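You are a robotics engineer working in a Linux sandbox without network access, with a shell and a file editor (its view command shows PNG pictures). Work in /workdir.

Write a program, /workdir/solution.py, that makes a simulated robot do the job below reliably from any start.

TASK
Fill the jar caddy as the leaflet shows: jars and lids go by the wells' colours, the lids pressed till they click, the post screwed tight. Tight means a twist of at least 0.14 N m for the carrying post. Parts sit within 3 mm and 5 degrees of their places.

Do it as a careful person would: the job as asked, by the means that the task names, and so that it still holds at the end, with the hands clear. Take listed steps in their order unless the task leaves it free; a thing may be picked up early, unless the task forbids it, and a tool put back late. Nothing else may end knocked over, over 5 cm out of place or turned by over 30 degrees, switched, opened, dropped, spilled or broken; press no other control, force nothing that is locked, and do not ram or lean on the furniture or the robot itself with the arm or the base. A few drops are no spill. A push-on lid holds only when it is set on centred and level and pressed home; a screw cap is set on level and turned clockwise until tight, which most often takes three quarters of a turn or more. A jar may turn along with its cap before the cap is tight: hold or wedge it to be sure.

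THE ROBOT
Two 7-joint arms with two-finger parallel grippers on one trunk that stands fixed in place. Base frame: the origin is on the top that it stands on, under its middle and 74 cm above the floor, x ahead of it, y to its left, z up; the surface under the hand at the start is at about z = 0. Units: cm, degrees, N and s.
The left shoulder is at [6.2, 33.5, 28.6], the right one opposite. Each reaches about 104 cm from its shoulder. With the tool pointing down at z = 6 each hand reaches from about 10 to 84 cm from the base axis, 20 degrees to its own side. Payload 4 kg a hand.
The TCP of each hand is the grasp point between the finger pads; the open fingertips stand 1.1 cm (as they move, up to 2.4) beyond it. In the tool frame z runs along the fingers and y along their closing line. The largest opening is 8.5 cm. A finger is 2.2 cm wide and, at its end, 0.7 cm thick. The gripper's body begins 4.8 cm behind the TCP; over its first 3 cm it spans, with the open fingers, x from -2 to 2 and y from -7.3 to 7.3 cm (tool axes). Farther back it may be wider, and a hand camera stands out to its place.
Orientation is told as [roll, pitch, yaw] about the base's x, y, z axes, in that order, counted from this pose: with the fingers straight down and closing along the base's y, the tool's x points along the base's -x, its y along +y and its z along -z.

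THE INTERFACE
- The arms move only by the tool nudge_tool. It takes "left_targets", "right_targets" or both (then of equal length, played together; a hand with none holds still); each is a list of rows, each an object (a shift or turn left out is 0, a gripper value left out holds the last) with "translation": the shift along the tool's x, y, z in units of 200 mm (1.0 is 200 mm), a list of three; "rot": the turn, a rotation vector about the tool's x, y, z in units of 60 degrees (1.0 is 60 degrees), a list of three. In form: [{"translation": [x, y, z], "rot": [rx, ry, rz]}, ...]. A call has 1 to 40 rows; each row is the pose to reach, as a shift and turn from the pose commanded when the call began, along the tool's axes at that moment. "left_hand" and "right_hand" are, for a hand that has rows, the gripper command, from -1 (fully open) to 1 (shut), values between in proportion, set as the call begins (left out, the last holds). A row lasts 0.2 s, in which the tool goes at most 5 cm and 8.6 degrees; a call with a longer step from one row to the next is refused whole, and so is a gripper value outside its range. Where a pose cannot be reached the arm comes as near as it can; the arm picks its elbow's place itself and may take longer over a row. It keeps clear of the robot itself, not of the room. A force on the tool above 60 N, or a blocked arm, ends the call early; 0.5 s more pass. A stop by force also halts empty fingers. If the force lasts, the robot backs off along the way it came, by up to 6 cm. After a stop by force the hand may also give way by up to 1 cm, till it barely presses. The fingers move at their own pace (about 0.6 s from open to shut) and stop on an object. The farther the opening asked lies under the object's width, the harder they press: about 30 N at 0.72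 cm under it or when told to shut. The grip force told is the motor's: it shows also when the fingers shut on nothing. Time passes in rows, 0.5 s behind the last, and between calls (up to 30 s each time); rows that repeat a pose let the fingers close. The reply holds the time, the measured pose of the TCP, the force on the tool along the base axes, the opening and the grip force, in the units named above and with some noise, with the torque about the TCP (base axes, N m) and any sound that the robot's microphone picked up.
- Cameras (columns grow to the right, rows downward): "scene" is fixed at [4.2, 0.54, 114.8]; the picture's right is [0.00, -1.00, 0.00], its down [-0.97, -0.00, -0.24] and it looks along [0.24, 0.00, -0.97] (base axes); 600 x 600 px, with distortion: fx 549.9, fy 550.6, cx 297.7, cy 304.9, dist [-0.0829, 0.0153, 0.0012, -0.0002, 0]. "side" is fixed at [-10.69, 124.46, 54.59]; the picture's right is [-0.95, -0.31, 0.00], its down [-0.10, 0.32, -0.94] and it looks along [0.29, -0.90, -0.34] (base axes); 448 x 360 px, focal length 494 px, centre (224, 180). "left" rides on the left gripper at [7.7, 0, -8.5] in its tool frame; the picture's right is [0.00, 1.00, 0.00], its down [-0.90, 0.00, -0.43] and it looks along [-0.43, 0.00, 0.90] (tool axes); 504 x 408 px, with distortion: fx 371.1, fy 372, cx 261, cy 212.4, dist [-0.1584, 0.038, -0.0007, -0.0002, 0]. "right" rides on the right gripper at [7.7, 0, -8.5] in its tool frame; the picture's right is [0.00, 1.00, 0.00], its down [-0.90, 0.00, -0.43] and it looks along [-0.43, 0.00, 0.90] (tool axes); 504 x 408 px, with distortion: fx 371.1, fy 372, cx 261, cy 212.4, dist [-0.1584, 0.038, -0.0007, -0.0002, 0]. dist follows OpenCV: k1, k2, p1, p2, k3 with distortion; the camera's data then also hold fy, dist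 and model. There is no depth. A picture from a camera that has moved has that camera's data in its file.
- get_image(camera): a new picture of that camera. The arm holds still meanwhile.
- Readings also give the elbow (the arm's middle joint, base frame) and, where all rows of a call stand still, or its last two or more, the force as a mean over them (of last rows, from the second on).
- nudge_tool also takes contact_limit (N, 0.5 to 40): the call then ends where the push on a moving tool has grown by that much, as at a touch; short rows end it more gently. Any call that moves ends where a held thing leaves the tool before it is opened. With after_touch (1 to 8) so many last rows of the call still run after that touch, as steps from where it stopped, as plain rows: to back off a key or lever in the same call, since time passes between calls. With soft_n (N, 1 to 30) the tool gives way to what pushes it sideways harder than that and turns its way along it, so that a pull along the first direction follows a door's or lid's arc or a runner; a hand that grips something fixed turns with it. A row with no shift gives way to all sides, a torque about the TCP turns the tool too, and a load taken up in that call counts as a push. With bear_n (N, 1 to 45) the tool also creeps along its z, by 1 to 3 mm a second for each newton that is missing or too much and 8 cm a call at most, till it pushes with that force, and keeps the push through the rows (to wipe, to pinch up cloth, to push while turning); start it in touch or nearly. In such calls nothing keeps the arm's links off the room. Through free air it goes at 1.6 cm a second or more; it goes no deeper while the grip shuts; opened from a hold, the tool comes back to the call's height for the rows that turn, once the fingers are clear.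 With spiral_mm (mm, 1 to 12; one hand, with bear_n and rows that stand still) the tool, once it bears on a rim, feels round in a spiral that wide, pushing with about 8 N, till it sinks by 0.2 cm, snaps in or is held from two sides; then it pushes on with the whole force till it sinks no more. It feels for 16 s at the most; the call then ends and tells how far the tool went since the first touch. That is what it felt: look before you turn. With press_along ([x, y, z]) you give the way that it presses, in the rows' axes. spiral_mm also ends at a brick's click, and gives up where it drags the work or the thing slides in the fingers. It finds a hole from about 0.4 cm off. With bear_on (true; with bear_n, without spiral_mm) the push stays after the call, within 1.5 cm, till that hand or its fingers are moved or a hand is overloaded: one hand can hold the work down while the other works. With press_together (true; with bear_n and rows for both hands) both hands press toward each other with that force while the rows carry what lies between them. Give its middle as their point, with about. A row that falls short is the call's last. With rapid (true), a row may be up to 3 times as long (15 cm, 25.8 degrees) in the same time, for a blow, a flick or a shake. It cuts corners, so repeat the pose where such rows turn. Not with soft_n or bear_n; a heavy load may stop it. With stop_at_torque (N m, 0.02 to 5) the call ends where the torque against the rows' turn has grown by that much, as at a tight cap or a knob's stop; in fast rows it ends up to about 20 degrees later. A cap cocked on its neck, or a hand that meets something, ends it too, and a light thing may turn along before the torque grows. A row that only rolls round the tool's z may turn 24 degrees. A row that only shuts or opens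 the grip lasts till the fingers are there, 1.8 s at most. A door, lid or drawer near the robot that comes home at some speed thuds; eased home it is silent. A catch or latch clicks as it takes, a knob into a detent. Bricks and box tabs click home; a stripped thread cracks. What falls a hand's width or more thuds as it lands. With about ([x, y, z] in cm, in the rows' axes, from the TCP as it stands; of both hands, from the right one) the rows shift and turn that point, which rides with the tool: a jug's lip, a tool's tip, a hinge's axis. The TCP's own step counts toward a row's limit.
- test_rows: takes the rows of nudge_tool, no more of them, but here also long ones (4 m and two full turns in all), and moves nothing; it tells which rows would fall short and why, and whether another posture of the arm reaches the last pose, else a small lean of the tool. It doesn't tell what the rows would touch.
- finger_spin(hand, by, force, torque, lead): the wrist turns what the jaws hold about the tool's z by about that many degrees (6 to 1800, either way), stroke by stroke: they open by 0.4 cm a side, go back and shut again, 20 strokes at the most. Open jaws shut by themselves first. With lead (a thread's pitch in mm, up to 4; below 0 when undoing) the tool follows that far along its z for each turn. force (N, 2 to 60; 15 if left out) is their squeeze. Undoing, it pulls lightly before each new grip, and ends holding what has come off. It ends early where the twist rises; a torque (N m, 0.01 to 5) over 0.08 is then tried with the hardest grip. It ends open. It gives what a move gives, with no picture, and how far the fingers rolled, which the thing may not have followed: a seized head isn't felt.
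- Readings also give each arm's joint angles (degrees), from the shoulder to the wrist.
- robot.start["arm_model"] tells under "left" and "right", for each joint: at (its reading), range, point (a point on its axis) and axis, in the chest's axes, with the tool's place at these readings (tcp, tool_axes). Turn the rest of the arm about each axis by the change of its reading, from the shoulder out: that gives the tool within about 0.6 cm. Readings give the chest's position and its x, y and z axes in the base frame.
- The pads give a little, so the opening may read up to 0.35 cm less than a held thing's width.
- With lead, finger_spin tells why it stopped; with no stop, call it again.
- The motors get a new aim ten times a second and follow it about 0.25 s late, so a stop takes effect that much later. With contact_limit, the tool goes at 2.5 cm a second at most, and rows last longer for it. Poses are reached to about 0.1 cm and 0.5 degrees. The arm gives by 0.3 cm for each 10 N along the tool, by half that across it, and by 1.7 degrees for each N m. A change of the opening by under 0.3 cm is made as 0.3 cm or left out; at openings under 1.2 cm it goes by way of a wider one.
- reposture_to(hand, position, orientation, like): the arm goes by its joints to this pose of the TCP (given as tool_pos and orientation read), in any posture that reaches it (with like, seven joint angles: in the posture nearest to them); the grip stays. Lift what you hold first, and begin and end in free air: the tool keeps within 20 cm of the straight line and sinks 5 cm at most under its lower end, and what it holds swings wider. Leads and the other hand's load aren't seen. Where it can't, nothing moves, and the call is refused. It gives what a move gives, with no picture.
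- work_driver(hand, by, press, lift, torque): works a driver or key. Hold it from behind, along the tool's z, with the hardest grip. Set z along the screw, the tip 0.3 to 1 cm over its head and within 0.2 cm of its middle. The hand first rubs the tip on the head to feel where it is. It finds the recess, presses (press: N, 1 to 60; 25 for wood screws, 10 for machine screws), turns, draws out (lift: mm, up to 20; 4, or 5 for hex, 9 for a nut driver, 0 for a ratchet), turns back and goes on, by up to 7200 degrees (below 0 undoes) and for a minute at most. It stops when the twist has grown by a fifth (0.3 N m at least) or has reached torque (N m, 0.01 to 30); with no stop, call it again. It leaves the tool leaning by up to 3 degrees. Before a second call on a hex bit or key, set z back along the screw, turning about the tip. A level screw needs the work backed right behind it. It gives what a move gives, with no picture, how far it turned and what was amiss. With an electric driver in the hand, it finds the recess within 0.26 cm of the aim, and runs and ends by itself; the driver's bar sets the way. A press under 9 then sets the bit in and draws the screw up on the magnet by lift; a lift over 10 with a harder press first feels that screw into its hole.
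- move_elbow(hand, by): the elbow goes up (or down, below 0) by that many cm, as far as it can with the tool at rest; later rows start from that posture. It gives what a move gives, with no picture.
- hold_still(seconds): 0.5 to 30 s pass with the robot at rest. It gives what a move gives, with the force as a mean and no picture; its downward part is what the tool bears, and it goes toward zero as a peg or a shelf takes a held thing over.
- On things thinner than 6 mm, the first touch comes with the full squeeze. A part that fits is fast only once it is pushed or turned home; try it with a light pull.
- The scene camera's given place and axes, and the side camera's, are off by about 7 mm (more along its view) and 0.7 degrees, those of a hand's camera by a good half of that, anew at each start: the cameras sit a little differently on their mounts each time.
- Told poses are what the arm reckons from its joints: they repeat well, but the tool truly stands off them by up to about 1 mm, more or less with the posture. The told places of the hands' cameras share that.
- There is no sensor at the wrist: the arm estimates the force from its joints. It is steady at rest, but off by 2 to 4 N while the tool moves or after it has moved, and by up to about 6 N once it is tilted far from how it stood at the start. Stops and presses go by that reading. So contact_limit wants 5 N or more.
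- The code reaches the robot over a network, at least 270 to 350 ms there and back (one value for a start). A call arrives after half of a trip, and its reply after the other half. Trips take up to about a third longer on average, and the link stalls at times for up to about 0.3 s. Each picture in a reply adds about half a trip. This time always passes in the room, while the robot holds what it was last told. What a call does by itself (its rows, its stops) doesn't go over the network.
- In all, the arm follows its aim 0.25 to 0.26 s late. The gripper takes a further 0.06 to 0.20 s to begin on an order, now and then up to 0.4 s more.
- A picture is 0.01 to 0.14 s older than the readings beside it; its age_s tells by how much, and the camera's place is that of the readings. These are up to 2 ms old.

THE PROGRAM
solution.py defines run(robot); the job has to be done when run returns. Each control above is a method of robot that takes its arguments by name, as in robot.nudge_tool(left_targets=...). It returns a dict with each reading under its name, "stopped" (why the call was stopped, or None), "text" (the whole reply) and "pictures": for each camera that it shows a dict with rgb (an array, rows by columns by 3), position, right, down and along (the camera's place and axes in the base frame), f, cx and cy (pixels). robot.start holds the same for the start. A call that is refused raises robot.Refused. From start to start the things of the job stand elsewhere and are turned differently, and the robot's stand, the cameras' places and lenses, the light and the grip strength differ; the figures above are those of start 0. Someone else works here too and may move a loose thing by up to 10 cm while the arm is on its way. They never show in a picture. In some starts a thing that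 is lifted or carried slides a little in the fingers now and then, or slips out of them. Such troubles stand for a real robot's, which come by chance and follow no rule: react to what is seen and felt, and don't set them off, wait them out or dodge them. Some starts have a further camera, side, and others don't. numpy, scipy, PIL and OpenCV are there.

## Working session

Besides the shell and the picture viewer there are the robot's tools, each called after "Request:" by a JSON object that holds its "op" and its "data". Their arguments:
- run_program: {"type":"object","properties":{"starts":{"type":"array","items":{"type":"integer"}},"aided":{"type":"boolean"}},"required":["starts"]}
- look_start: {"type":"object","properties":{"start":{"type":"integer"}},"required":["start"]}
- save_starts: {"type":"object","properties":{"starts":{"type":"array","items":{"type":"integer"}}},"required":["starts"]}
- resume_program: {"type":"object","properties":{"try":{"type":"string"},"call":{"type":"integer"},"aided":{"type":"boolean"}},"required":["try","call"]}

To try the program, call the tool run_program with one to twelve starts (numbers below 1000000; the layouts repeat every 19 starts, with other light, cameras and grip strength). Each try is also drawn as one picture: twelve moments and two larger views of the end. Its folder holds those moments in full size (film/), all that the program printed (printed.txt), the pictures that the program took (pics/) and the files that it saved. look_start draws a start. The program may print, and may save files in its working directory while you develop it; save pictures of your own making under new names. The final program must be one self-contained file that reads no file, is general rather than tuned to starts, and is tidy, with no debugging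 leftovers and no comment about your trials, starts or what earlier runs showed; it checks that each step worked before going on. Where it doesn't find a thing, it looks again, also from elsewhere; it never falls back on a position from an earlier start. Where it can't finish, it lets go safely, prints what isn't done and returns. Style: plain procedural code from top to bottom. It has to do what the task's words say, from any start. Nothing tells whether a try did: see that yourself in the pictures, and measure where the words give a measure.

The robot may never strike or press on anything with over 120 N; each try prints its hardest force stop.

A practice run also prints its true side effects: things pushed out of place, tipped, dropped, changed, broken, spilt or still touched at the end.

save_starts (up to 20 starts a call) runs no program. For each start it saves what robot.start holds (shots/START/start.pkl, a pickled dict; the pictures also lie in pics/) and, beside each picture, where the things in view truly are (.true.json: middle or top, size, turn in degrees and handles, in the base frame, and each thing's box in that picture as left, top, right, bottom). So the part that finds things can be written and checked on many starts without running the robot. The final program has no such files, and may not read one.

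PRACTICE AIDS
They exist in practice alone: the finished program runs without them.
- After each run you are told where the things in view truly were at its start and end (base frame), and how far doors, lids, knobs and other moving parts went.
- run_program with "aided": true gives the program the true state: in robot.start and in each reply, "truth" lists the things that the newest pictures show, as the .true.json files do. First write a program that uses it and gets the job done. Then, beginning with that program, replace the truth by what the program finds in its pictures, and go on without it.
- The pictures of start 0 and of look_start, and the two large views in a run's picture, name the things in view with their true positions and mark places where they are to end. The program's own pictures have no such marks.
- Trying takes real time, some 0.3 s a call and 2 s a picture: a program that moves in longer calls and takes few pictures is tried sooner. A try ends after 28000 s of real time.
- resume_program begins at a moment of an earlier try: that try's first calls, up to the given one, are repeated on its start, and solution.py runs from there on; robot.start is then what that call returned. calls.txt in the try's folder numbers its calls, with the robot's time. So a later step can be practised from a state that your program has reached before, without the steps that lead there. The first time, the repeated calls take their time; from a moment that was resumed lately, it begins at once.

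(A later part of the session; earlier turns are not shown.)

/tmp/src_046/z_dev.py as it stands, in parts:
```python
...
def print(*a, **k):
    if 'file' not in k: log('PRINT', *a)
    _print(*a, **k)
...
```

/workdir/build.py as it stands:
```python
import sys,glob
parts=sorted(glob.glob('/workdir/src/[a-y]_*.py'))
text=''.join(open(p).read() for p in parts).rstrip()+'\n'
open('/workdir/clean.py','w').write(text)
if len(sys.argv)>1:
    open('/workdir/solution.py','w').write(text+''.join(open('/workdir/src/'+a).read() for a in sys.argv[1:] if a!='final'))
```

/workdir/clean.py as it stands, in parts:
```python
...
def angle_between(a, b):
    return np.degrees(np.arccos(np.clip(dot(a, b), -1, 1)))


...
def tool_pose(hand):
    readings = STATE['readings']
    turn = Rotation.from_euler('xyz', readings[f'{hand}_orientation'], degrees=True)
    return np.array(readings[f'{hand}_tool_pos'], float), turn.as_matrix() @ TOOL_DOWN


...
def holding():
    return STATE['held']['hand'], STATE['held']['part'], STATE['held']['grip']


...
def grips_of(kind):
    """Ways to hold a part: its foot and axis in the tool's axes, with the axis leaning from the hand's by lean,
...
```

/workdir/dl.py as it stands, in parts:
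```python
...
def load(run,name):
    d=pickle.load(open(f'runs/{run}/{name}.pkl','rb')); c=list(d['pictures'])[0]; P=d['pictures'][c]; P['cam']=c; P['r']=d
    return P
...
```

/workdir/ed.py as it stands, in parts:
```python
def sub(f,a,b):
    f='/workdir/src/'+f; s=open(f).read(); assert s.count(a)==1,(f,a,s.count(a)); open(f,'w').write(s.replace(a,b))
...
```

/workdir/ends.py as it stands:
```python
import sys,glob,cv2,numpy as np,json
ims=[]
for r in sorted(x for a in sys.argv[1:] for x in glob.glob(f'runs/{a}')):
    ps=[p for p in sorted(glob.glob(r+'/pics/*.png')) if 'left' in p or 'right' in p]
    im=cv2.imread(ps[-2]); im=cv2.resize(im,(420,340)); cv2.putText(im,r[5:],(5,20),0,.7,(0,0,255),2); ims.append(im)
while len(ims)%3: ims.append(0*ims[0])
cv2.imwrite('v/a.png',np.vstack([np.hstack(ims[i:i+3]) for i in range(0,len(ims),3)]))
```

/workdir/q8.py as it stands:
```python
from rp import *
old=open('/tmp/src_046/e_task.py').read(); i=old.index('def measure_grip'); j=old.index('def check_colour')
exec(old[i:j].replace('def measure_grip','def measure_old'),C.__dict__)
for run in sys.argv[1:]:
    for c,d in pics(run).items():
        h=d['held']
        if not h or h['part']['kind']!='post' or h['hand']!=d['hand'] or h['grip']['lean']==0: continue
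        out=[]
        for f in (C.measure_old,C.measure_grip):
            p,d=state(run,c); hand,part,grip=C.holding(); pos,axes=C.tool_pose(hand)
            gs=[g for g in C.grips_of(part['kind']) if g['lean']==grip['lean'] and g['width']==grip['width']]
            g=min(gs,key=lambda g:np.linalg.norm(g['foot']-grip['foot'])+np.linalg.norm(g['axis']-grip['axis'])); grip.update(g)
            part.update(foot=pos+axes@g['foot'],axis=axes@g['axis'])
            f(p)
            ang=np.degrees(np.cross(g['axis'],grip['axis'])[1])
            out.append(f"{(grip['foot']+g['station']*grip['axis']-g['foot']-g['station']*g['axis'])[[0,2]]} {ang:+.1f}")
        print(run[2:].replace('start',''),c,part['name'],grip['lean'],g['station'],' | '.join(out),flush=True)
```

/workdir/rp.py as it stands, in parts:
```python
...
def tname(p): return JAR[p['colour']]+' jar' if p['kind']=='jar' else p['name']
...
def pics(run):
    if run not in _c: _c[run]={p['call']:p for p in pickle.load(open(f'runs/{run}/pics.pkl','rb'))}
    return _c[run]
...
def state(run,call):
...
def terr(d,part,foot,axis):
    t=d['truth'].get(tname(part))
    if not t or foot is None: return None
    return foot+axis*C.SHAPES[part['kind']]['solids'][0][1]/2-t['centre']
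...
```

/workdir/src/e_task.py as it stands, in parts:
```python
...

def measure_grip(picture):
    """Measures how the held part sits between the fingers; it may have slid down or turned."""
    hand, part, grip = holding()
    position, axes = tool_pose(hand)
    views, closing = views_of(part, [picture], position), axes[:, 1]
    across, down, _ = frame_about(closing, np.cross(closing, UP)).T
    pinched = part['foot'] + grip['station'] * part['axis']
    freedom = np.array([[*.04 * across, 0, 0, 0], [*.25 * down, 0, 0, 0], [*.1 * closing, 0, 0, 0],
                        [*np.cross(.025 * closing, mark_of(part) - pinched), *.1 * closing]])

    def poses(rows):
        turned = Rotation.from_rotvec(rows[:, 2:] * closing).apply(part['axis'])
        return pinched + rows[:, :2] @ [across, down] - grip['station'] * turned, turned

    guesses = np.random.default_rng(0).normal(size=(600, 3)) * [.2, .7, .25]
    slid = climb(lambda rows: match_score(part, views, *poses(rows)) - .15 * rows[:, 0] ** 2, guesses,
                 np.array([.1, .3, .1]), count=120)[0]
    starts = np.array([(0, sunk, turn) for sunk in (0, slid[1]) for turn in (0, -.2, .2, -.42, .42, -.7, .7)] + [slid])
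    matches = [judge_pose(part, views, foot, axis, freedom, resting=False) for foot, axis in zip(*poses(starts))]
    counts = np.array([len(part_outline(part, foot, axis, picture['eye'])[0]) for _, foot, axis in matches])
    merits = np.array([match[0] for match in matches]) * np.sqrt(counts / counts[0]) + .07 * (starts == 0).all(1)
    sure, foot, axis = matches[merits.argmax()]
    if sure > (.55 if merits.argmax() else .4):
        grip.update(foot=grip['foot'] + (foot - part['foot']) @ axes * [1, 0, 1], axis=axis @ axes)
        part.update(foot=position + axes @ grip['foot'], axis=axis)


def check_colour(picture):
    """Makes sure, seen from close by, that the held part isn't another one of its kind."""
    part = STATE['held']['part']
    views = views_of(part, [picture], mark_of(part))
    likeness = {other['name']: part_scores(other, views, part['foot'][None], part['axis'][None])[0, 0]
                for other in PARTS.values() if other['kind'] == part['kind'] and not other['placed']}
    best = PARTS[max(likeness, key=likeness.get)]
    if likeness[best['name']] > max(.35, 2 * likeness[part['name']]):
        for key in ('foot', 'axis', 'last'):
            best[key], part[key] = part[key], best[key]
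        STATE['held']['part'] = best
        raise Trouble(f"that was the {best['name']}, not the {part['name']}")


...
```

```bash
cd /workdir; cat > q12.py <<'E'
from rp import *
src=open('src/e_task.py').read(); i=src.index('def measure_grip'); j=src.index('def check_colour')
exec(src[i:j].replace("    sure, foot, axis = matches[merits.argmax()]","    return matches, merits, counts\n    sure, foot, axis = matches[merits.argmax()]").replace('def measure_grip','def cands'),C.__dict__)
rows=[]
for run in sys.argv[2:]:
    for c,d in pics(run).items():
        h=d['held']
        if not h or h['hand']!=d['hand']: continue
        try: p,d=state(run,c)
        except Exception as e: print(run,'skip',e); break
        hand,part,grip=C.holding(); pos,axes=C.tool_pose(hand)
        gs=[g for g in C.grips_of(part['kind']) if g['lean']==grip['lean'] and g['width']==grip['width']]
        if not gs: continue
        g=min(gs,key=lambda g:np.linalg.norm(g['foot']-grip['foot'])+np.linalg.norm(g['axis']-grip['axis'])); grip['station']=g['station']
        t=d['truth'].get(tname(part))
        if not t: continue
        cur=C.angle_between(g['axis'],grip['axis'])
        m,merits,counts=C.cands(p)
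        rows.append(dict(run=run,call=c,name=part['name'],lean=grip['lean'],cur=cur,merits=merits,counts=counts,sure=np.array([x[0] for x in m]),
          turn=np.array([C.angle_between(x[2],axes@g['axis']) for x in m]),terr=np.array([abs(C.angle_between(x[2],C.UP)-t['tilt']) for x in m]),err=np.array([np.linalg.norm(terr(d,part,x[1],x[2])) for x in m])))
pickle.dump(rows,open(sys.argv[1],'wb'))
E
(python q12.py /tmp/c1.pkl 041_start22 041_start23 041_start24 016_start20 016_start21 016_start26 015_start1 015_start2 015_start3 > /tmp/o1 2>&1 &  python q12.py /tmp/c2.pkl 041_start25 041_start29 041_start26 016_start30 016_start4 016_start6 015_start4 015_start5 015_start6 > /tmp/o2 2>&1; wait); cat /tmp/o1 /tmp/o2
python - <<'E'
import pickle,numpy as np
np.set_printoptions(precision=2,suppress=True,linewidth=200)
R=pickle.load(open('/tmp/c1.pkl','rb'))+pickle.load(open('/tmp/c2.pkl','rb')); print(len(R))
for r in R:
    k=r['merits'].argmax(); big=r['turn']>15; 
    mb=r['merits'][big].max() if big.any() else 0; ms=r['merits'][~big].max() if (~big).any() else 0
    if r['terr'][k]>5 or r['turn'][k]>7 or mb>ms-.06:
        print(r['run'],r['call'],r['name'],r['lean'],f"cur {r['cur']:.0f} chosen turn {r['turn'][k]:.0f} terr {r['terr'][k]:.0f} merit big {mb:.2f} small {ms:.2f} best-possible terr {r['terr'].min():.0f} at turn {r['turn'][r['terr'].argmin()]:.0f}")
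E
```

```text
016_start20 skip list index out of range
016_start21 skip list index out of range
016_start26 skip list index out of range
015_start1 skip list index out of range
015_start2 skip list index out of range
015_start3 skip list index out of range
016_start30 skip list index out of range
016_start4 skip list index out of range
016_start6 skip list index out of range
015_start4 skip list index out of range
015_start5 skip list index out of range
015_start6 skip list index out of range
116
041_start22 259 yellow lid 22 cur 0 chosen turn 0 terr 0 merit big 0.93 small 0.95 best-possible terr 0 at turn 0
041_start22 262 yellow lid 22 cur 38 chosen turn 12 terr 12 merit big 0.55 small 0.63 best-possible terr 2 at turn 78
041_start22 269 yellow lid 22 cur 37 chosen turn 19 terr 1 merit big 0.83 small 0.67 best-possible terr 1 at turn 19
041_start22 272 yellow lid 22 cur 15 chosen turn 15 terr 3 merit big 0.97 small 0.70 best-possible terr 3 at turn 15
041_start22 293 green lid 22 cur 0 chosen turn 0 terr 1 merit big 0.90 small 0.96 best-possible terr 1 at turn 1
041_start24 414 black lid 0 cur 0 chosen turn 0 terr 6 merit big 0.53 small 0.84 best-possible terr 2 at turn 8
041_start25 293 red lid 46 cur 0 chosen turn 38 terr 38 merit big 0.98 small 0.94 best-possible terr 1 at turn 1
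041_start25 298 red lid 46 cur 37 chosen turn 36 terr 36 merit big 0.79 small 0.69 best-possible terr 2 at turn 76
041_start29 349 teal lid 22 cur 0 chosen turn 0 terr 0 merit big 0.95 small 0.95 best-possible terr 0 at turn 0
```

```bash
cd /workdir; python - <<'E'
from ed import *
sub('e_task.py',"""    sure, foot, axis = matches[merits.argmax()]
""","""    merits -= [.004 * angle_between(axis, part['axis']) for _, _, axis in matches]   # a mirrored pose looks alike
    sure, foot, axis = matches[merits.argmax()]
""")
E
python build.py; python q8.py 042_start22 041_start24 041_start25 041_start26 | head -20;  (python q11.py 041_start22 041_start23 041_start24 > /tmp/o1 2>&1 &  python q11.py 041_start25 041_start29 041_start26 > /tmp/o2 2>&1; wait); cat /tmp/o1 /tmp/o2
```

```text
2_22 134 post -55 5.3 [-2.8   1.78] -37.4 | [-0.01  0.08] +12.1
2_22 137 post -55 5.3 [ 0.05 -0.17] +1.5 | [-0.05  0.09] +13.0
2_22 140 post -55 5.3 [-0.01 -0.13] +1.2 | [-0.01  0.01] +12.0
2_22 167 post -55 5.3 [0.08 0.06] -0.0 | [0.08 0.05] +0.3
1_24 465 post 90 10.05 [0.03 0.21] +1.5 | [0.03 0.21] +1.5
1_24 524 post -55 5.3 [0.02 0.06] -0.4 | [0.04 0.02] -0.8
1_25 567 post -90 3.6 [-0.01  0.11] -0.2 | [-0.13  0.62] +4.6
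1_25 610 post -55 5.3 [0.09 0.12] -0.5 | [0.1  0.08] -0.4
1_26 893 post -55 5.3 [0.05 0.03] +0.0 | [0.08 0.05] -0.7
1_26 944 post -90 10.05 [-0.26  0.05] +12.7 | [-0.05 -0.46] -11.7
1_26 947 post -90 10.05 [ 0.04 -0.26] +1.0 | [ 0.04 -0.26] +1.0
1_26 950 post -90 10.05 [-0.01 -0.24] +0.8 | [-0.01 -0.24] +0.8
1_26 976 post -55 5.3 [0.01 0.03] -0.3 | [0.01 0.01] -0.5
041_start22 259 yellow lid 22 [(array([ 0.03,  0.  , -0.12]), np.float64(37.8)), (array([ 0.05, -0.06, -0.09]), np.float64(0.2))]
041_start24 186 blue jar 0 [(array([-0.05, -0.05, -0.08]), np.float64(8.7)), (array([ 0.01, -0.06, -0.02]), np.float64(0.6))]
jar 27 mean [0.11 0.11 0.87 0.57] p95 [0.19 0.19 1.47 1.19]
lid 29 mean [0.13 0.12 3.82 2.46] p95 [ 0.2   0.2  24.28  4.39]
041_start25 293 red lid 46 [(array([ 0.05, -0.01,  0.  ]), np.float64(36.4)), (array([ 0.06, -0.  ,  0.  ]), np.float64(0.6))]
jar 26 mean [0.09 0.09 0.34 0.34] p95 [0.17 0.18 0.71 0.73]
lid 34 mean [0.1  0.11 2.88 1.81] p95 [ 0.19  0.2  14.43  2.65]
```

```bash
cd /workdir; python build.py final; awk 'length>120' solution.py; python -c "import solution; print('ok')"; python -m pyflakes solution.py 2>&1 | head; wc -l solution.py; cmp solution.py clean.py; rm -rf /tmp/src_050; cp -r src /tmp/src_050
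```

```text
ok
python3.13: No module named pyflakes
1800 solution.py
```

Request:
{"op": "run_program", "data": {"starts": [77,78,79,80,81,82,83,84,85,86,87,88]}}

```text
start 77: the program ran to its end; ended at 1146 s after 431 calls; force stops 0; side effects: none; picture: runs/050_start77/film.png
truly, at the start (base frame, cm): jar caddy middle [40.1, 5.7, 2.3], turned 89.0 degrees; caper jar middle [38.1, 55.6, 2.1], turned 179.0 degrees; pistachio jar middle [46.1, 36.8, 3.8], turned -91.0 degrees; lemon zest jar middle [24.4, 46.0, 3.8], turned -170.0 degrees; chilli jar middle [34.7, 24.2, 3.8], turned 94.0 degrees; garlic jar middle [26.3, 34.1, 3.8], turned -81.0 degrees; pepper jar middle [47.7, 25.3, 3.8], turned -77.0 degrees; salt jar middle [34.5, 36.2, 3.8], turned 106.0 degrees; cumin jar middle [24.5, 26.4, 3.8], turned -138.0 degrees; teal lid middle [32.6, -34.6, 1.6], turned 87.0 degrees; green lid middle [13.4, -22.9, 0.8], turned -17.0 degrees; yellow lid middle [46.5, -20.5, 1.6], turned 46.0 degrees; red lid middle [22.4, -15.0, 1.4], turned -58.0 degrees; purple lid middle [47.1, -12.5, 1.6], turned -146.0 degrees; black lid middle [38.5, -14.4, 1.6], turned 23.0 degrees; blue lid middle [28.0, -22.2, 1.6], turned 90.0 degrees
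truly, at the end (base frame, cm): jar caddy middle [40.1, 5.7, 2.3], turned 89.0 degrees; caper jar middle [35.9, -3.9, 4.3], turned 145.0 degrees; pistachio jar middle [36.0, 2.5, 4.3], turned -140.0 degrees; lemon zest jar middle [36.1, 8.9, 4.3], turned -110.0 degrees; chilli jar middle [36.3, 15.3, 4.3], turned 79.0 degrees; garlic jar middle [44.0, -4.1, 4.3], turned 159.0 degrees; pepper jar middle [44.2, 2.3, 4.3], turned -91.0 degrees; salt jar middle [44.4, 8.7, 4.3], turned 78.0 degrees; cumin jar middle [44.5, 15.1, 4.3], turned 161.0 degrees; teal lid middle [35.9, -3.9, 7.1], turned 101.0 degrees; green lid middle [36.0, 2.5, 7.1], turned -77.0 degrees; yellow lid middle [36.1, 8.9, 7.1], turned 62.0 degrees; red lid middle [36.3, 15.3, 7.1], turned -103.0 degrees; purple lid middle [44.0, -4.1, 7.1], turned -132.0 degrees; black lid middle [44.2, 2.3, 7.1], turned 52.0 degrees; blue lid middle [44.4, 8.7, 7.1], turned 120.0 degrees
the fingers didn't get hold of the teal jar
The caddy is filled.

start 78: the program ran to its end; ended at 1207 s after 445 calls; force stops 0; side effects: none; picture: runs/050_start78/film.png
truly, at the start (base frame, cm): jar caddy middle [36.5, 7.5, 2.3], turned -90.0 degrees; caper jar middle [40.3, 49.0, 3.8], turned 92.0 degrees; pistachio jar middle [47.9, 38.6, 3.8], turned 56.0 degrees; lemon zest jar middle [26.3, 48.6, 3.8], turned -58.0 degrees; chilli jar middle [33.7, 23.0, 3.6], turned -89.0 degrees; garlic jar middle [19.6, 37.8, 3.0], turned 95.0 degrees; pepper jar middle [47.7, 25.5, 3.8], turned 121.0 degrees; salt jar middle [39.5, 35.7, 3.8], turned 14.0 degrees; cumin jar middle [28.0, 28.7, 3.8], turned -90.0 degrees; teal lid middle [37.0, -30.7, 1.6], turned 90.0 degrees; green lid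 middle [28.0, -30.7, 1.6], turned 90.0 degrees; yellow lid middle [47.2, -20.4, 1.6], turned 163.0 degrees; red lid middle [27.0, -10.6, 1.6], turned -168.0 degrees; purple lid middle [46.0, -13.7, 1.6], turned 90.0 degrees; black lid middle [39.0, -14.0, 1.6], turned 160.0 degrees; blue lid middle [16.8, -19.5, 0.8], turned 141.0 degrees
truly, at the end (base frame, cm): jar caddy middle [36.5, 7.5, 2.3], turned -90.0 degrees; caper jar middle [40.6, 17.1, 4.3], turned 44.0 degrees; pistachio jar middle [40.6, 10.7, 4.3], turned 11.0 degrees; lemon zest jar middle [40.6, 4.4, 4.3], turned -177.0 degrees; chilli jar middle [40.6, -2.2, 4.3], turned -118.0 degrees; garlic jar middle [32.4, 17.2, 4.3], turned 124.0 degrees; pepper jar middle [32.4, 10.8, 4.3], turned 106.0 degrees; salt jar middle [32.4, 4.4, 4.3], turned -31.0 degrees; cumin jar middle [32.5, -2.1, 4.3], turned -15.0 degrees; teal lid middle [40.6, 17.1, 7.1], turned 133.0 degrees; green lid middle [40.6, 10.7, 7.1], turned 45.0 degrees; yellow lid middle [40.6, 4.4, 7.1], turned -153.0 degrees; red lid middle [40.6, -2.2, 7.1], turned -152.0 degrees; purple lid middle [32.4, 17.2, 7.1], turned 120.0 degrees; black lid middle [32.4, 10.8, 7.1], turned 115.0 degrees; blue lid middle [32.4, 4.4, 7.1], turned -9.0 degrees
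the fingers didn't get hold of the yellow lid
The caddy is filled.

start 79: the program ran to its end; ended at 1372 s after 518 calls; force stops 0; side effects: none; picture: runs/050_start79/film.png
truly, at the start (base frame, cm): jar caddy middle [37.0, 3.2, 2.3], turned -99.0 degrees; caper jar middle [40.4, 41.2, 3.8], turned -111.0 degrees; pistachio jar middle [46.1, 33.2, 3.8], turned -91.0 degrees; lemon zest jar middle [25.9, 40.1, 3.8], turned 57.0 degrees; chilli jar middle [37.7, 23.2, 3.8], turned -93.0 degrees; garlic jar middle [12.5, 20.2, 3.0], turned 105.0 degrees; pepper jar middle [47.3, 23.5, 3.8], turned -10.0 degrees; salt jar middle [33.2, 33.2, 3.8], turned 117.0 degrees; cumin jar middle [21.1, 15.6, 2.1], turned 163.0 degrees; teal lid middle [32.7, -40.6, 1.5], turned -138.0 degrees; green lid middle [21.1, -39.1, 1.2], turned 20.0 degrees; yellow lid middle [47.4, -26.1, 1.6], turned -32.0 degrees; red lid middle [19.4, -16.4, 0.8], turned -87.0 degrees; purple lid middle [43.5, -17.2, 1.6], turned -75.0 degrees; black lid middle [36.1, -15.4, 1.6], turned -92.0 degrees; blue lid middle [21.2, -30.1, 1.2], turned -60.0 degrees
truly, at the end (base frame, cm): jar caddy middle [37.0, 3.2, 2.3], turned -99.0 degrees; caper jar middle [42.6, 12.1, 4.3], turned 146.0 degrees; pistachio jar middle [41.6, 5.6, 4.3], turned -152.0 degrees; lemon zest jar middle [40.6, -0.7, 4.3], turned 130.0 degrees; chilli jar middle [39.6, -7.0, 4.3], turned -138.0 degrees; garlic jar middle [34.5, 13.3, 4.3], turned 59.0 degrees; pepper jar middle [33.5, 7.0, 4.3], turned 6.0 degrees; salt jar middle [32.5, 0.7, 4.3], turned 102.0 degrees; cumin jar middle [31.5, -5.6, 4.3], turned 102.0 degrees; teal lid middle [42.6, 12.1, 7.1], turned -75.0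 degrees; green lid middle [41.6, 5.6, 7.1], turned 70.0 degrees; yellow lid middle [40.6, -0.7, 7.1], turned -47.0 degrees; red lid middle [39.6, -7.0, 7.1], turned -117.0 degrees; purple lid middle [34.5, 13.3, 7.1], turned -45.0 degrees; black lid middle [33.5, 7.0, 7.1], turned -62.0 degrees; blue lid middle [32.5, 0.7, 7.1], turned 51.0 degrees
the fingers didn't get hold of the teal jar
the post can't be put there as it is held
The caddy is filled.

start 80: the program ran to its end; ended at 1242 s after 453 calls; force stops 0; side effects: none; picture: runs/050_start80/film.png
truly, at the start (base frame, cm): jar caddy middle [31.9, 2.5, 2.3], turned -75.0 degrees; caper jar middle [32.3, 38.1, 3.8], turned 94.0 degrees; pistachio jar middle [38.8, 30.9, 3.8], turned -162.0 degrees; lemon zest jar middle [22.9, 43.4, 3.8], turned 79.0 degrees; chilli jar middle [28.0, 21.4, 3.8], turned -83.0 degrees; garlic jar middle [4.1, 23.4, 3.0], turned -16.0 degrees; pepper jar middle [41.0, 23.7, 3.8], turned -90.0 degrees; salt jar middle [30.3, 30.8, 3.8], turned 23.0 degrees; cumin jar middle [18.7, 22.2, 3.8], turned 176.0 degrees; teal lid middle [31.9, -38.2, 1.6], turned 33.0 degrees; green lid middle [17.1, -39.1, 1.4], turned -44.0 degrees; yellow lid middle [40.9, -28.6, 1.6], turned 87.0 degrees; red lid middle [16.6, -22.0, 1.3], turned 11.0 degrees; purple lid middle [42.1, -18.8, 1.6], turned -108.0 degrees; black lid middle [33.3, -21.3, 1.6], turned -6.0 degrees; blue lid middle [22.9, -27.8, 1.6], turned 87.0 degrees
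truly, at the end (base frame, cm): jar caddy middle [31.8, 2.5, 2.3], turned -75.0 degrees; caper jar middle [33.3, 13.0, 4.3], turned 48.0 degrees; pistachio jar middle [34.9, 6.8, 4.3], turned 172.0 degrees; lemon zest jar middle [36.6, 0.4, 4.3], turned 139.0 degrees; chilli jar middle [38.3, -5.7, 4.3], turned 7.0 degrees; garlic jar middle [25.4, 10.8, 4.3], turned 90.0 degrees; pepper jar middle [27.0, 4.6, 4.3], turned -78.0 degrees; salt jar middle [28.7, -1.5, 4.3], turned 82.0 degrees; cumin jar middle [30.4, -7.7, 4.3], turned -78.0 degrees; teal lid middle [33.3, 13.0, 7.1], turned 31.0 degrees; green lid middle [34.9, 6.8, 7.1], turned -105.0 degrees; yellow lid middle [36.6, 0.4, 7.1], turned 102.0 degrees; red lid middle [38.3, -5.7, 7.1], turned 117.0 degrees; purple lid middle [25.4, 10.8, 7.1], turned -62.0 degrees; black lid middle [27.0, 4.6, 7.1], turned 54.0 degrees; blue lid middle [28.7, -1.5, 7.1], turned -3.0 degrees
there is no free way
the post slipped out
The caddy is filled.

start 81: the program ran to its end; ended at 1181 s after 446 calls; force stops 0; side effects: none; picture: runs/050_start81/film.png
truly, at the start (base frame, cm): jar caddy middle [34.6, 4.4, 2.3], turned -14.0 degrees; caper jar middle [42.1, 41.7, 3.8], turned -108.0 degrees; pistachio jar middle [49.5, 36.1, 3.8], turned 172.0 degrees; lemon zest jar middle [24.4, 43.5, 3.8], turned -49.0 degrees; chilli jar middle [36.5, 21.8, 3.8], turned -94.0 degrees; garlic jar middle [28.1, 31.0, 3.8], turned -94.0 degrees; pepper jar middle [46.7, 28.1, 3.8], turned 131.0 degrees; salt jar middle [39.4, 34.5, 3.8], turned 174.0 degrees; cumin jar middle [23.6, 22.5, 3.8], turned -71.0 degrees; teal lid middle [34.8, -36.4, 1.6], turned 57.0 degrees; green lid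 middle [14.7, -27.9, 0.8], turned -35.0 degrees; yellow lid middle [49.0, -29.5, 1.6], turned -22.0 degrees; red lid middle [22.6, -20.4, 1.5], turned -147.0 degrees; purple lid middle [45.7, -15.4, 1.6], turned 56.0 degrees; black lid middle [32.8, -15.7, 1.6], turned -80.0 degrees; blue lid middle [28.0, -27.2, 1.6], turned 90.0 degrees
truly, at the end (base frame, cm): jar caddy middle [34.6, 4.4, 2.3], turned -14.0 degrees; caper jar middle [26.2, 10.6, 4.3], turned -168.0 degrees; pistachio jar middle [32.5, 9.1, 4.3], turned 82.0 degrees; lemon zest jar middle [38.7, 7.6, 4.3], turned 162.0 degrees; chilli jar middle [44.9, 6.1, 4.3], turned -110.0 degrees; garlic jar middle [24.3, 2.8, 4.3], turned -136.0 degrees; pepper jar middle [30.5, 1.2, 4.3], turned 86.0 degrees; salt jar middle [36.8, -0.3, 4.3], turned 114.0 degrees; cumin jar middle [42.9, -1.8, 4.3], turned -15.0 degrees; teal lid middle [26.2, 10.6, 7.1], turned -2.0 degrees; green lid middle [32.5, 9.1, 7.1], turned -35.0 degrees; yellow lid middle [38.7, 7.6, 7.1], turned 23.0 degrees; red lid middle [44.9, 6.1, 7.1], turned -178.0 degrees; purple lid middle [24.3, 2.8, 7.1], turned 87.0 degrees; black lid middle [30.5, 1.2, 7.1], turned -50.0 degrees; blue lid middle [36.8, -0.3, 7.1], turned -150.0 degrees
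the fingers didn't get hold of the purple jar
The caddy is filled.

start 82: the program ran to its end; ended at 1183 s after 441 calls; force stops 0; side effects: none; picture: runs/050_start82/film.png
truly, at the start (base frame, cm): jar caddy middle [42.6, -2.4, 2.3], turned 80.0 degrees; caper jar middle [40.3, 37.8, 3.8], turned -55.0 degrees; pistachio jar middle [44.9, 25.6, 3.8], turned -36.0 degrees; lemon zest jar middle [27.9, 39.9, 3.8], turned 41.0 degrees; chilli jar middle [39.3, 18.5, 3.8], turned 0.0 degrees; garlic jar middle [15.2, 30.3, 3.0], turned -171.0 degrees; pepper jar middle [46.0, 18.7, 3.8], turned -90.0 degrees; salt jar middle [37.7, 29.1, 3.8], turned 5.0 degrees; cumin jar middle [23.4, 19.1, 3.8], turned -17.0 degrees; teal lid middle [35.7, -44.0, 1.6], turned 132.0 degrees; green lid middle [23.3, -42.9, 1.6], turned -165.0 degrees; yellow lid middle [46.0, -32.2, 1.6], turned 90.0 degrees; red lid middle [10.1, -20.1, 0.8], turned -32.0 degrees; purple lid middle [44.5, -25.4, 1.6], turned -179.0 degrees; black lid middle [37.6, -21.4, 1.6], turned 26.0 degrees; blue lid middle [26.2, -29.8, 1.6], turned -159.0 degrees
truly, at the end (base frame, cm): jar caddy middle [42.6, -2.4, 2.3], turned 80.0 degrees; caper jar middle [36.9, -11.1, 4.3], turned -115.0 degrees; pistachio jar middle [38.1, -4.9, 4.3], turned -81.0 degrees; lemon zest jar middle [39.3, 1.4, 4.3], turned 116.0 degrees; chilli jar middle [40.4, 7.8, 4.3], turned 46.0 degrees; garlic jar middle [45.0, -12.6, 4.3], turned 39.0 degrees; pepper jar middle [46.2, -6.3, 4.3], turned -105.0 degrees; salt jar middle [47.3, 0.0, 4.3], turned -25.0 degrees; cumin jar middle [48.4, 6.3, 4.3], turned -62.0 degrees; teal lid middle [36.9, -11.1, 7.1], turned -166.0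 degrees; green lid middle [38.1, -4.9, 7.1], turned -135.0 degrees; yellow lid middle [39.3, 1.4, 7.1], turned 90.0 degrees; red lid middle [40.4, 7.8, 7.1], turned 130.0 degrees; purple lid middle [45.0, -12.6, 7.1], turned -164.0 degrees; black lid middle [46.2, -6.3, 7.1], turned 41.0 degrees; blue lid middle [47.3, 0.0, 7.1], turned -68.0 degrees
The caddy is filled.

start 83: the program ran to its end; ended at 1384 s after 542 calls; force stops 0; side effects: none; picture: runs/050_start83/film.png
truly, at the start (base frame, cm): jar caddy middle [37.7, 2.9, 2.3], turned -92.0 degrees; caper jar middle [34.7, 40.7, 3.8], turned -13.0 degrees; pistachio jar middle [48.6, 29.6, 3.8], turned -72.0 degrees; lemon zest jar middle [15.4, 41.1, 3.0], turned 157.0 degrees; chilli jar middle [37.0, 23.7, 3.8], turned -90.0 degrees; garlic jar middle [23.8, 33.4, 3.8], turned -122.0 degrees; pepper jar middle [42.7, 23.1, 3.8], turned -85.0 degrees; salt jar middle [37.0, 32.2, 3.8], turned -90.0 degrees; cumin jar middle [27.4, 20.8, 3.8], turned -37.0 degrees; teal lid middle [34.4, -40.3, 1.4], turned 176.0 degrees; green lid middle [19.6, -34.0, 1.3], turned -138.0 degrees; yellow lid middle [47.2, -27.8, 1.6], turned 42.0 degrees; red lid middle [24.3, -13.9, 1.6], turned 70.0 degrees; purple lid middle [40.0, -22.0, 1.6], turned -163.0 degrees; black lid middle [35.9, -14.8, 1.6], turned -85.0 degrees; blue lid middle [20.3, -25.1, 1.3], turned 56.0 degrees
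truly, at the end (base frame, cm): jar caddy middle [37.7, 2.9, 2.3], turned -92.0 degrees; caper jar middle [42.2, 12.4, 4.3], turned -43.0 degrees; pistachio jar middle [42.0, 6.0, 4.3], turned -147.0 degrees; lemon zest jar middle [41.8, -0.5, 4.3], turned -172.0 degrees; chilli jar middle [41.5, -6.9, 4.3], turned -61.0 degrees; garlic jar middle [34.0, 12.7, 4.3], turned 132.0 degrees; pepper jar middle [33.7, 6.3, 4.3], turned -101.0 degrees; salt jar middle [33.6, -0.1, 4.3], turned -135.0 degrees; cumin jar middle [33.3, -6.5, 4.3], turned -97.0 degrees; teal lid middle [42.2, 12.4, 7.1], turned -99.0 degrees; green lid middle [42.0, 6.0, 7.1], turned 111.0 degrees; yellow lid middle [41.8, -0.5, 7.1], turned 41.0 degrees; red lid middle [41.5, -6.9, 7.1], turned 85.0 degrees; purple lid middle [34.0, 12.7, 7.1], turned -118.0 degrees; black lid middle [33.7, 6.3, 7.1], turned -72.0 degrees; blue lid middle [33.6, -0.1, 7.1], turned 96.0 degrees
the green jar slipped out
the post slipped out
the post can't be put there as it is held
The caddy is filled.

start 84: the program ran to its end; ended at 1246 s after 481 calls; force stops 0; side effects: none; picture: runs/050_start84/film.png
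truly, at the start (base frame, cm): jar caddy middle [36.4, -2.1, 2.3], turned 17.0 degrees; caper jar middle [35.8, 38.4, 3.8], turned 23.0 degrees; pistachio jar middle [46.8, 32.5, 3.8], turned -102.0 degrees; lemon zest jar middle [25.7, 34.2, 3.8], turned -145.0 degrees; chilli jar middle [38.9, 19.3, 3.8], turned -2.0 degrees; garlic jar middle [28.5, 27.5, 3.8], turned -89.0 degrees; pepper jar middle [42.1, 11.4, 2.1], turned -26.0 degrees; salt jar middle [38.8, 27.4, 3.8], turned -71.0 degrees; cumin jar middle [8.4, 16.1, 3.0], turned -16.0 degrees; teal lid middle [38.7, -42.1, 1.6], turned 150.0 degrees; green lid middle [16.1, -38.8, 0.8], turned -174.0 degrees; yellow lid middle [48.6, -29.7, 1.6], turned 146.0 degrees; red lid middle [27.5, -19.5, 1.6], turned -161.0 degrees; purple lid middle [47.5, -18.8, 1.6], turned 114.0 degrees; black lid middle [38.7, -23.3, 1.6], turned -150.0 degrees; blue lid middle [24.6, -30.7, 1.6], turned -136.0 degrees
truly, at the end (base frame, cm): jar caddy middle [36.4, -2.1, 2.3], turned 17.0 degrees; caper jar middle [26.1, -1.0, 4.3], turned -53.0 degrees; pistachio jar middle [32.2, 0.9, 4.3], turned -177.0 degrees; lemon zest jar middle [38.3, 2.8, 4.3], turned 110.0 degrees; chilli jar middle [44.5, 4.6, 4.3], turned -17.0 degrees; garlic jar middle [28.4, -8.8, 4.3], turned -89.0 degrees; pepper jar middle [34.6, -6.9, 4.3], turned -130.0 degrees; salt jar middle [40.7, -5.1, 4.3], turned -162.0 degrees; cumin jar middle [46.9, -3.2, 4.3], turned -76.0 degrees; teal lid middle [26.1, -1.0, 7.1], turned -133.0 degrees; green lid middle [32.2, 0.9, 7.1], turned -143.0 degrees; yellow lid middle [38.3, 2.8, 7.1], turned -154.0 degrees; red lid middle [44.5, 4.6, 7.1], turned -174.0 degrees; purple lid middle [28.4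, -8.8, 7.1], turned 144.0 degrees; black lid middle [34.6, -6.9, 7.1], turned -121.0 degrees; blue lid middle [40.7, -5.1, 7.1], turned -91.0 degrees
the fingers met something on the way to the orange lid
The caddy is filled.

start 85: the program ran to its end; ended at 1318 s after 513 calls; force stops 0; side effects: none; picture: runs/050_start85/film.png
truly, at the start (base frame, cm): jar caddy middle [33.8, -13.5, 2.3], turned 96.0 degrees; caper jar middle [39.7, 29.2, 3.8], turned -69.0 degrees; pistachio jar middle [46.0, 20.4, 3.8], turned -118.0 degrees; lemon zest jar middle [17.0, 27.1, 2.1], turned 96.0 degrees; chilli jar middle [38.5, 10.9, 3.8], turned -121.0 degrees; garlic jar middle [10.0, 18.0, 3.0], turned 154.0 degrees; pepper jar middle [47.6, 5.0, 3.8], turned -129.0 degrees; salt jar middle [36.7, 19.0, 3.8], turned 52.0 degrees; cumin jar middle [17.3, 11.9, 2.1], turned 96.0 degrees; teal lid middle [36.1, -53.3, 1.6], turned -28.0 degrees; green lid middle [24.9, -49.0, 1.6], turned -5.0 degrees; yellow lid middle [46.0, -42.2, 1.6], turned 90.0 degrees; red lid middle [19.5, -35.5, 0.8], turned 132.0 degrees; purple lid middle [45.7, -32.0, 1.6], turned 89.0 degrees; black lid middle [37.0, -33.7, 1.6], turned 90.0 degrees; blue lid middle [28.0, -42.2, 1.6], turned 90.0 degrees
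truly, at the end (base frame, cm): jar caddy middle [33.8, -13.5, 2.3], turned 96.0 degrees; caper jar middle [30.7, -23.4, 4.3], turned -129.0 degrees; pistachio jar middle [30.1, -17.1, 4.3], turned -58.0 degrees; lemon zest jar middle [29.4, -10.7, 4.3], turned 93.0 degrees; chilli jar middle [28.7, -4.4, 4.3], turned -151.0 degrees; garlic jar middle [38.9, -22.6, 4.3], turned -58.0 degrees; pepper jar middle [38.2, -16.2, 4.3], turned -129.0 degrees; salt jar middle [37.6, -9.8, 4.3], turned 82.0 degrees; cumin jar middle [36.9, -3.4, 4.3], turned 98.0 degrees; teal lid middle [30.7, -23.4, 7.1], turned 32.0 degrees; green lid middle [30.1, -17.1, 7.1], turned 97.0 degrees; yellow lid middle [29.4, -10.7, 7.1], turned 150.0 degrees; red lid middle [28.7, -4.4, 7.1], turned -167.0 degrees; purple lid middle [38.9, -22.6, 7.1], turned 120.0 degrees; black lid middle [38.2, -16.2, 7.1], turned 120.0 degrees; blue lid middle [37.6, -9.8, 7.1], turned 180.0 degrees
the orange jar slipped out
The caddy is filled.

start 86: the program ran to its end; ended at 1393 s after 518 calls; force stops 0; side effects: none; picture: runs/050_start86/film.png
truly, at the start (base frame, cm): jar caddy middle [35.8, 8.9, 2.3], turned 16.0 degrees; caper jar middle [42.0, 45.0, 3.8], turned -176.0 degrees; pistachio jar middle [47.9, 39.3, 3.8], turned -43.0 degrees; lemon zest jar middle [16.3, 40.3, 2.1], turned -97.0 degrees; chilli jar middle [37.1, 25.5, 3.8], turned 104.0 degrees; garlic jar middle [23.5, 39.4, 3.8], turned 122.0 degrees; pepper jar middle [46.1, 30.9, 3.8], turned 78.0 degrees; salt jar middle [34.9, 37.2, 3.8], turned -102.0 degrees; cumin jar middle [22.3, 31.1, 3.8], turned -160.0 degrees; teal lid middle [36.5, -32.1, 1.6], turned 86.0 degrees; green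 lid middle [26.4, -34.7, 1.6], turned -131.0 degrees; yellow lid middle [46.1, -24.2, 1.6], turned 86.0 degrees; red lid middle [23.5, -9.9, 1.3], turned 20.0 degrees; purple lid middle [46.9, -12.4, 1.6], turned 28.0 degrees; black lid middle [37.7, -11.6, 1.6], turned -152.0 degrees; blue lid middle [22.6, -24.5, 1.5], turned 100.0 degrees
truly, at the end (base frame, cm): jar caddy middle [35.8, 8.9, 2.3], turned 16.0 degrees; caper jar middle [25.5, 10.1, 4.3], turned 112.0 degrees; pistachio jar middle [31.6, 11.9, 4.3], turned -104.0 degrees; lemon zest jar middle [37.8, 13.7, 4.3], turned -112.0 degrees; chilli jar middle [43.9, 15.5, 4.3], turned 88.0 degrees; garlic jar middle [27.8, 2.3, 4.3], turned 121.0 degrees; pepper jar middle [34.0, 4.1, 4.3], turned 75.0 degrees; salt jar middle [40.0, 6.0, 4.3], turned -90.0 degrees; cumin jar middle [46.2, 7.7, 4.3], turned 154.0 degrees; teal lid middle [25.5, 10.1, 7.1], turned 175.0 degrees; green lid middle [31.6, 11.9, 7.1], turned -41.0 degrees; yellow lid middle [37.8, 13.7, 7.1], turned 161.0 degrees; red lid middle [43.9, 15.5, 7.1], turned 57.0 degrees; purple lid middle [27.8, 2.3, 7.1], turned 57.0 degrees; black lid middle [34.0, 4.1, 7.1], turned -137.0 degrees; blue lid middle [40.0, 6.0, 7.1], turned 132.0 degrees
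the teal jar slipped out
the teal jar slipped out
the black jar slipped out
The caddy is filled.

start 87: the program ran to its end; ended at 1121 s after 426 calls; force stops 0; side effects: none; picture: runs/050_start87/film.png
truly, at the start (base frame, cm): jar caddy middle [38.9, 7.6, 2.3], turned 69.0 degrees; caper jar middle [34.5, 49.4, 3.8], turned 42.0 degrees; pistachio jar middle [48.9, 39.6, 3.8], turned -171.0 degrees; lemon zest jar middle [23.7, 49.8, 3.8], turned -2.0 degrees; chilli jar middle [39.6, 29.4, 3.8], turned -168.0 degrees; garlic jar middle [23.9, 41.4, 3.8], turned -71.0 degrees; pepper jar middle [46.8, 31.0, 3.8], turned 6.0 degrees; salt jar middle [42.4, 39.7, 3.8], turned -150.0 degrees; cumin jar middle [19.2, 29.3, 3.0], turned -162.0 degrees; teal lid middle [39.1, -34.5, 1.6], turned -119.0 degrees; green lid middle [24.8, -35.1, 1.5], turned 135.0 degrees; yellow lid middle [49.4, -24.0, 1.6], turned 20.0 degrees; red lid middle [21.9, -9.2, 1.2], turned -106.0 degrees; purple lid middle [46.4, -16.5, 1.6], turned 75.0 degrees; black lid middle [32.1, -13.0, 1.6], turned -40.0 degrees; blue lid middle [11.8, -21.4, 0.8], turned -69.0 degrees
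truly, at the end (base frame, cm): jar caddy middle [38.9, 7.6, 2.3], turned 69.0 degrees; caper jar middle [31.7, 0.0, 4.3], turned -34.0 degrees; pistachio jar middle [34.0, 6.0, 4.3], turned 100.0 degrees; lemon zest jar middle [36.3, 12.0, 4.3], turned -123.0 degrees; chilli jar middle [38.6, 18.0, 4.3], turned 179.0 degrees; garlic jar middle [39.4, -2.9, 4.3], turned 109.0 degrees; pepper jar middle [41.6, 3.1, 4.3], turned -18.0 degrees; salt jar middle [43.9, 9.0, 4.3], turned 149.0 degrees; cumin jar middle [46.2, 15.0, 4.3], turned 108.0 degrees; teal lid middle [31.7, 0.0, 7.1], turned -42.0 degrees; green lid middle [34.0, 6.0, 7.1], turned 147.0 degrees; yellow lid middle [36.3, 12.0, 7.1], turned 20.0 degrees; red lid middle [38.6, 18.0, 7.1], turned -138.0 degrees; purple lid middle [39.4, -2.9, 7.1], turned 74.0 degrees; black lid middle [41.6, 3.1, 7.1], turned -32.0 degrees; blue lid middle [43.9, 9.0, 7.1], turned 21.0 degrees
the red jar slipped out
The caddy is filled.

start 88: the program ran to its end; ended at 1305 s after 502 calls; force stops 0; side effects: none; picture: runs/050_start88/film.png
truly, at the start (base frame, cm): jar caddy middle [32.2, 9.0, 2.3], turned -9.0 degrees; caper jar middle [29.0, 51.2, 3.8], turned 10.0 degrees; pistachio jar middle [40.7, 41.3, 3.8], turned -2.0 degrees; lemon zest jar middle [8.3, 43.4, 3.0], turned 69.0 degrees; chilli jar middle [32.0, 33.7, 3.8], turned -90.0 degrees; garlic jar middle [23.0, 42.2, 3.8], turned -90.0 degrees; pepper jar middle [42.7, 23.2, 2.1], turned -174.0 degrees; salt jar middle [29.3, 42.8, 3.8], turned -89.0 degrees; cumin jar middle [20.3, 32.8, 3.8], turned 131.0 degrees; teal lid middle [32.2, -26.1, 1.6], turned 92.0 degrees; green lid middle [16.9, -28.6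, 1.3], turned 12.0 degrees; yellow lid middle [40.9, -17.3, 1.6], turned 92.0 degrees; red lid middle [21.2, -5.4, 1.6], turned 172.0 degrees; purple lid middle [43.2, -9.4, 1.6], turned 23.0 degrees; black lid middle [31.6, -9.1, 1.6], turned 92.0 degrees; blue lid middle [22.9, -17.9, 1.6], turned 92.0 degrees
truly, at the end (base frame, cm): jar caddy middle [32.2, 9.0, 2.3], turned -9.0 degrees; caper jar middle [23.4, 14.5, 4.3], turned -111.0 degrees; pistachio jar middle [29.7, 13.5, 4.3], turned -47.0 degrees; lemon zest jar middle [36.1, 12.4, 4.3], turned -23.0 degrees; chilli jar middle [42.4, 11.4, 4.3], turned -180.0 degrees; garlic jar middle [22.1, 6.6, 4.3], turned -135.0 degrees; pepper jar middle [28.4, 5.6, 4.3], turned 143.0 degrees; salt jar middle [34.7, 4.5, 4.3], turned -149.0 degrees; cumin jar middle [41.0, 3.5, 4.3], turned 86.0 degrees; teal lid middle [23.4, 14.5, 7.1], turned -74.0 degrees; green lid middle [29.7, 13.5, 7.1], turned -38.0 degrees; yellow lid middle [36.1, 12.4, 7.1], turned 122.0 degrees; red lid middle [42.4, 11.4, 7.1], turned -143.0 degrees; purple lid middle [22.1, 6.6, 7.1], turned 24.0 degrees; black lid middle [28.4, 5.6, 7.1], turned 107.0 degrees; blue lid middle [34.7, 4.5, 7.1], turned 122.0 degrees
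the yellow jar slipped out
the black jar slipped out
The caddy is filled.
```

```bash
cd /workdir; python ends.py '050_*'; cat g.py | head -30
```

```text
import sys,glob,cv2,numpy as np
cols=int(sys.argv[1]); ims=[]
for a in sys.argv[2:]:
    r,c=a.split(':'); r=r.replace('_','_start')
    gs=[int(l.split()[0]) for l in open(f'runs/{r}/calls.txt') if 'get_image' in l]
    ps=[p for p in sorted(glob.glob(f'runs/{r}/pics/*.png'),key=lambda p:int(p.split('/')[-1].split('_')[0])) if '/000_' not in p]
    assert len(ps)==len(gs),(len(ps),len(gs))
    im=cv2.resize(cv2.imread(ps[gs.index(int(c))]),(420,340)); cv2.putText(im,a,(5,20),0,.7,(0,0,255),2); ims.append(im)
while len(ims)%cols: ims.append(0*ims[0])
cv2.imwrite('v/a.png',np.vstack([np.hstack(ims[i:i+cols]) for i in range(0,len(ims),cols)]))
```

View /workdir/v/a.png

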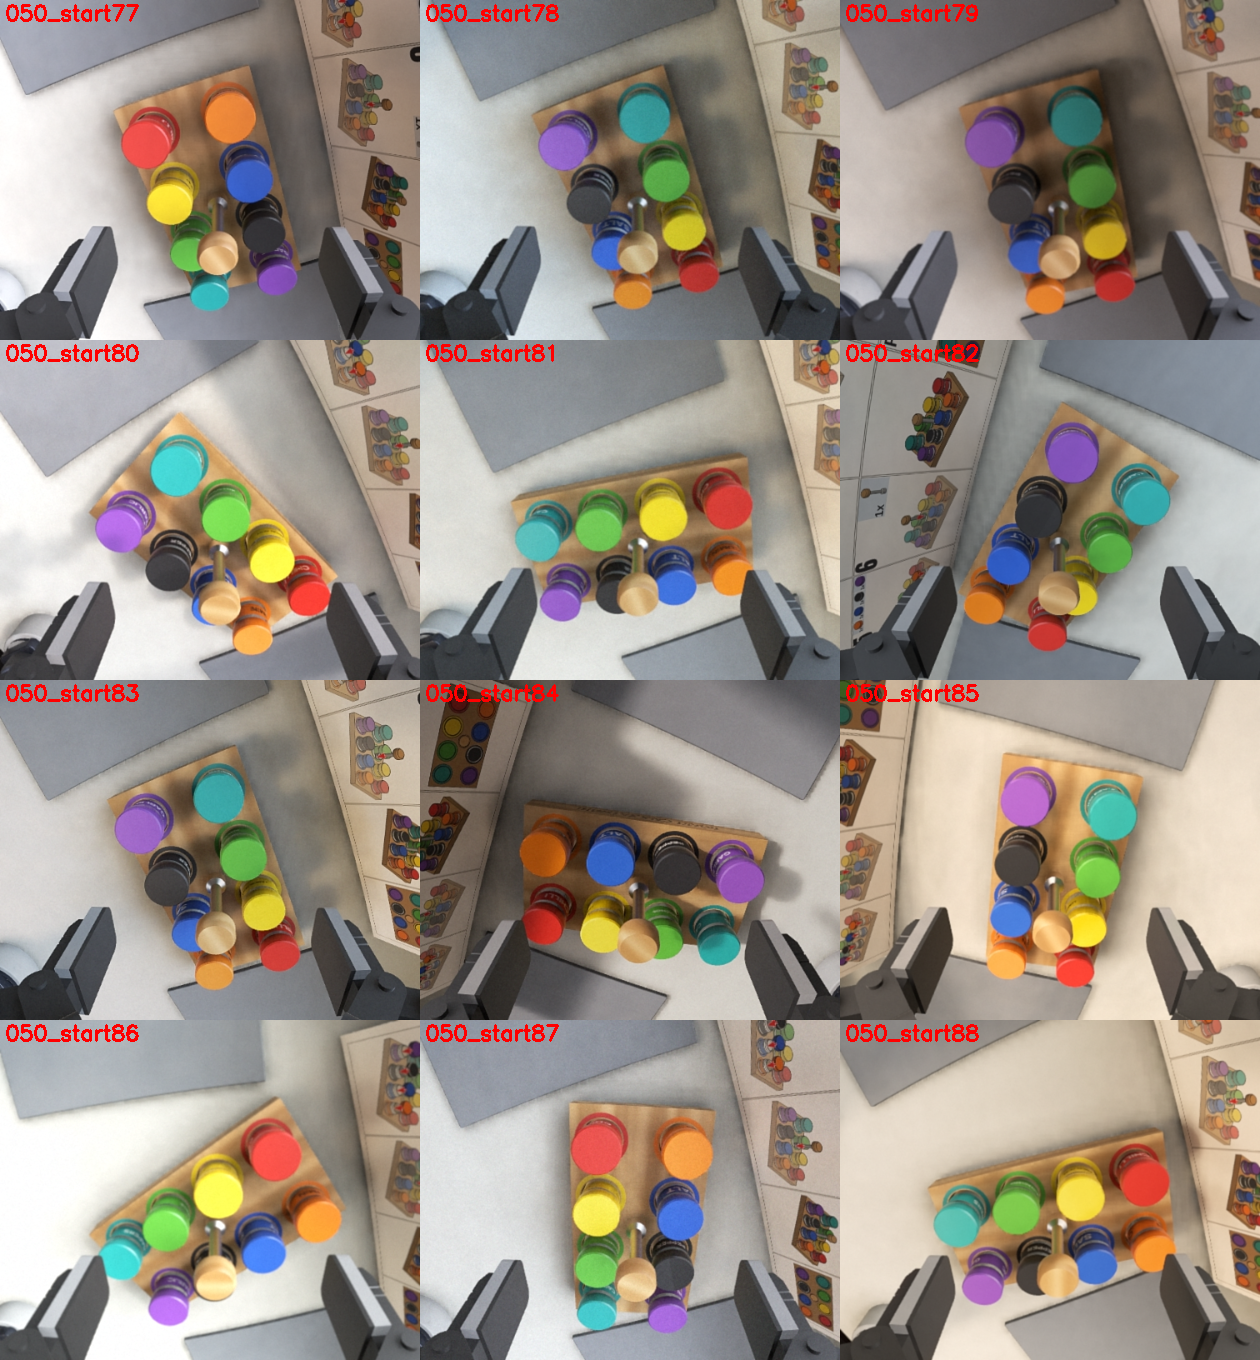

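```bash
cd /workdir; ls runs/050_start79; for s in 79 83 80; do echo == $s; n=$(grep -n finger_spin runs/050_start$s/calls.txt | head -1 | cut -d: -f1); awk -v n=$n 'NR>n-110 && NR<n && /get_image/ {printf "%s ", $1}' runs/050_start$s/calls.txt; echo "spin at $n"; done; head -3 runs/050_start86/calls.txt; grep -v "s nudge_tool$\|s get_image$\|s reposture_to$\|s test_rows$\|s finger_spin$" runs/050_start86/calls.txt | head
```

```text
calls.txt
film
film.png
pics
printed.txt
solution.py
== 79
384 391 406 408 410 414 421 424 432 439 446 462 471 478 spin at 481
== 83
392 395 407 416 418 420 423 430 437 444 447 454 461 468 484 491 498 spin at 501
== 80
317 324 338 345 360 362 364 368 384 391 399 401 403 406 413 spin at 416
1 11.0 s reposture_to
2 16.4 s reposture_to
3 19.0 s reposture_to
```

```bash
cd /workdir; python g.py 4 050_79:414 050_79:421 050_79:424 050_79:432 050_79:439 050_79:446 050_79:462 050_79:471  050_83:407 050_83:416 050_83:423 050_83:430 050_83:437 050_83:444 050_83:447 050_83:454
```

```text
(no output)
```

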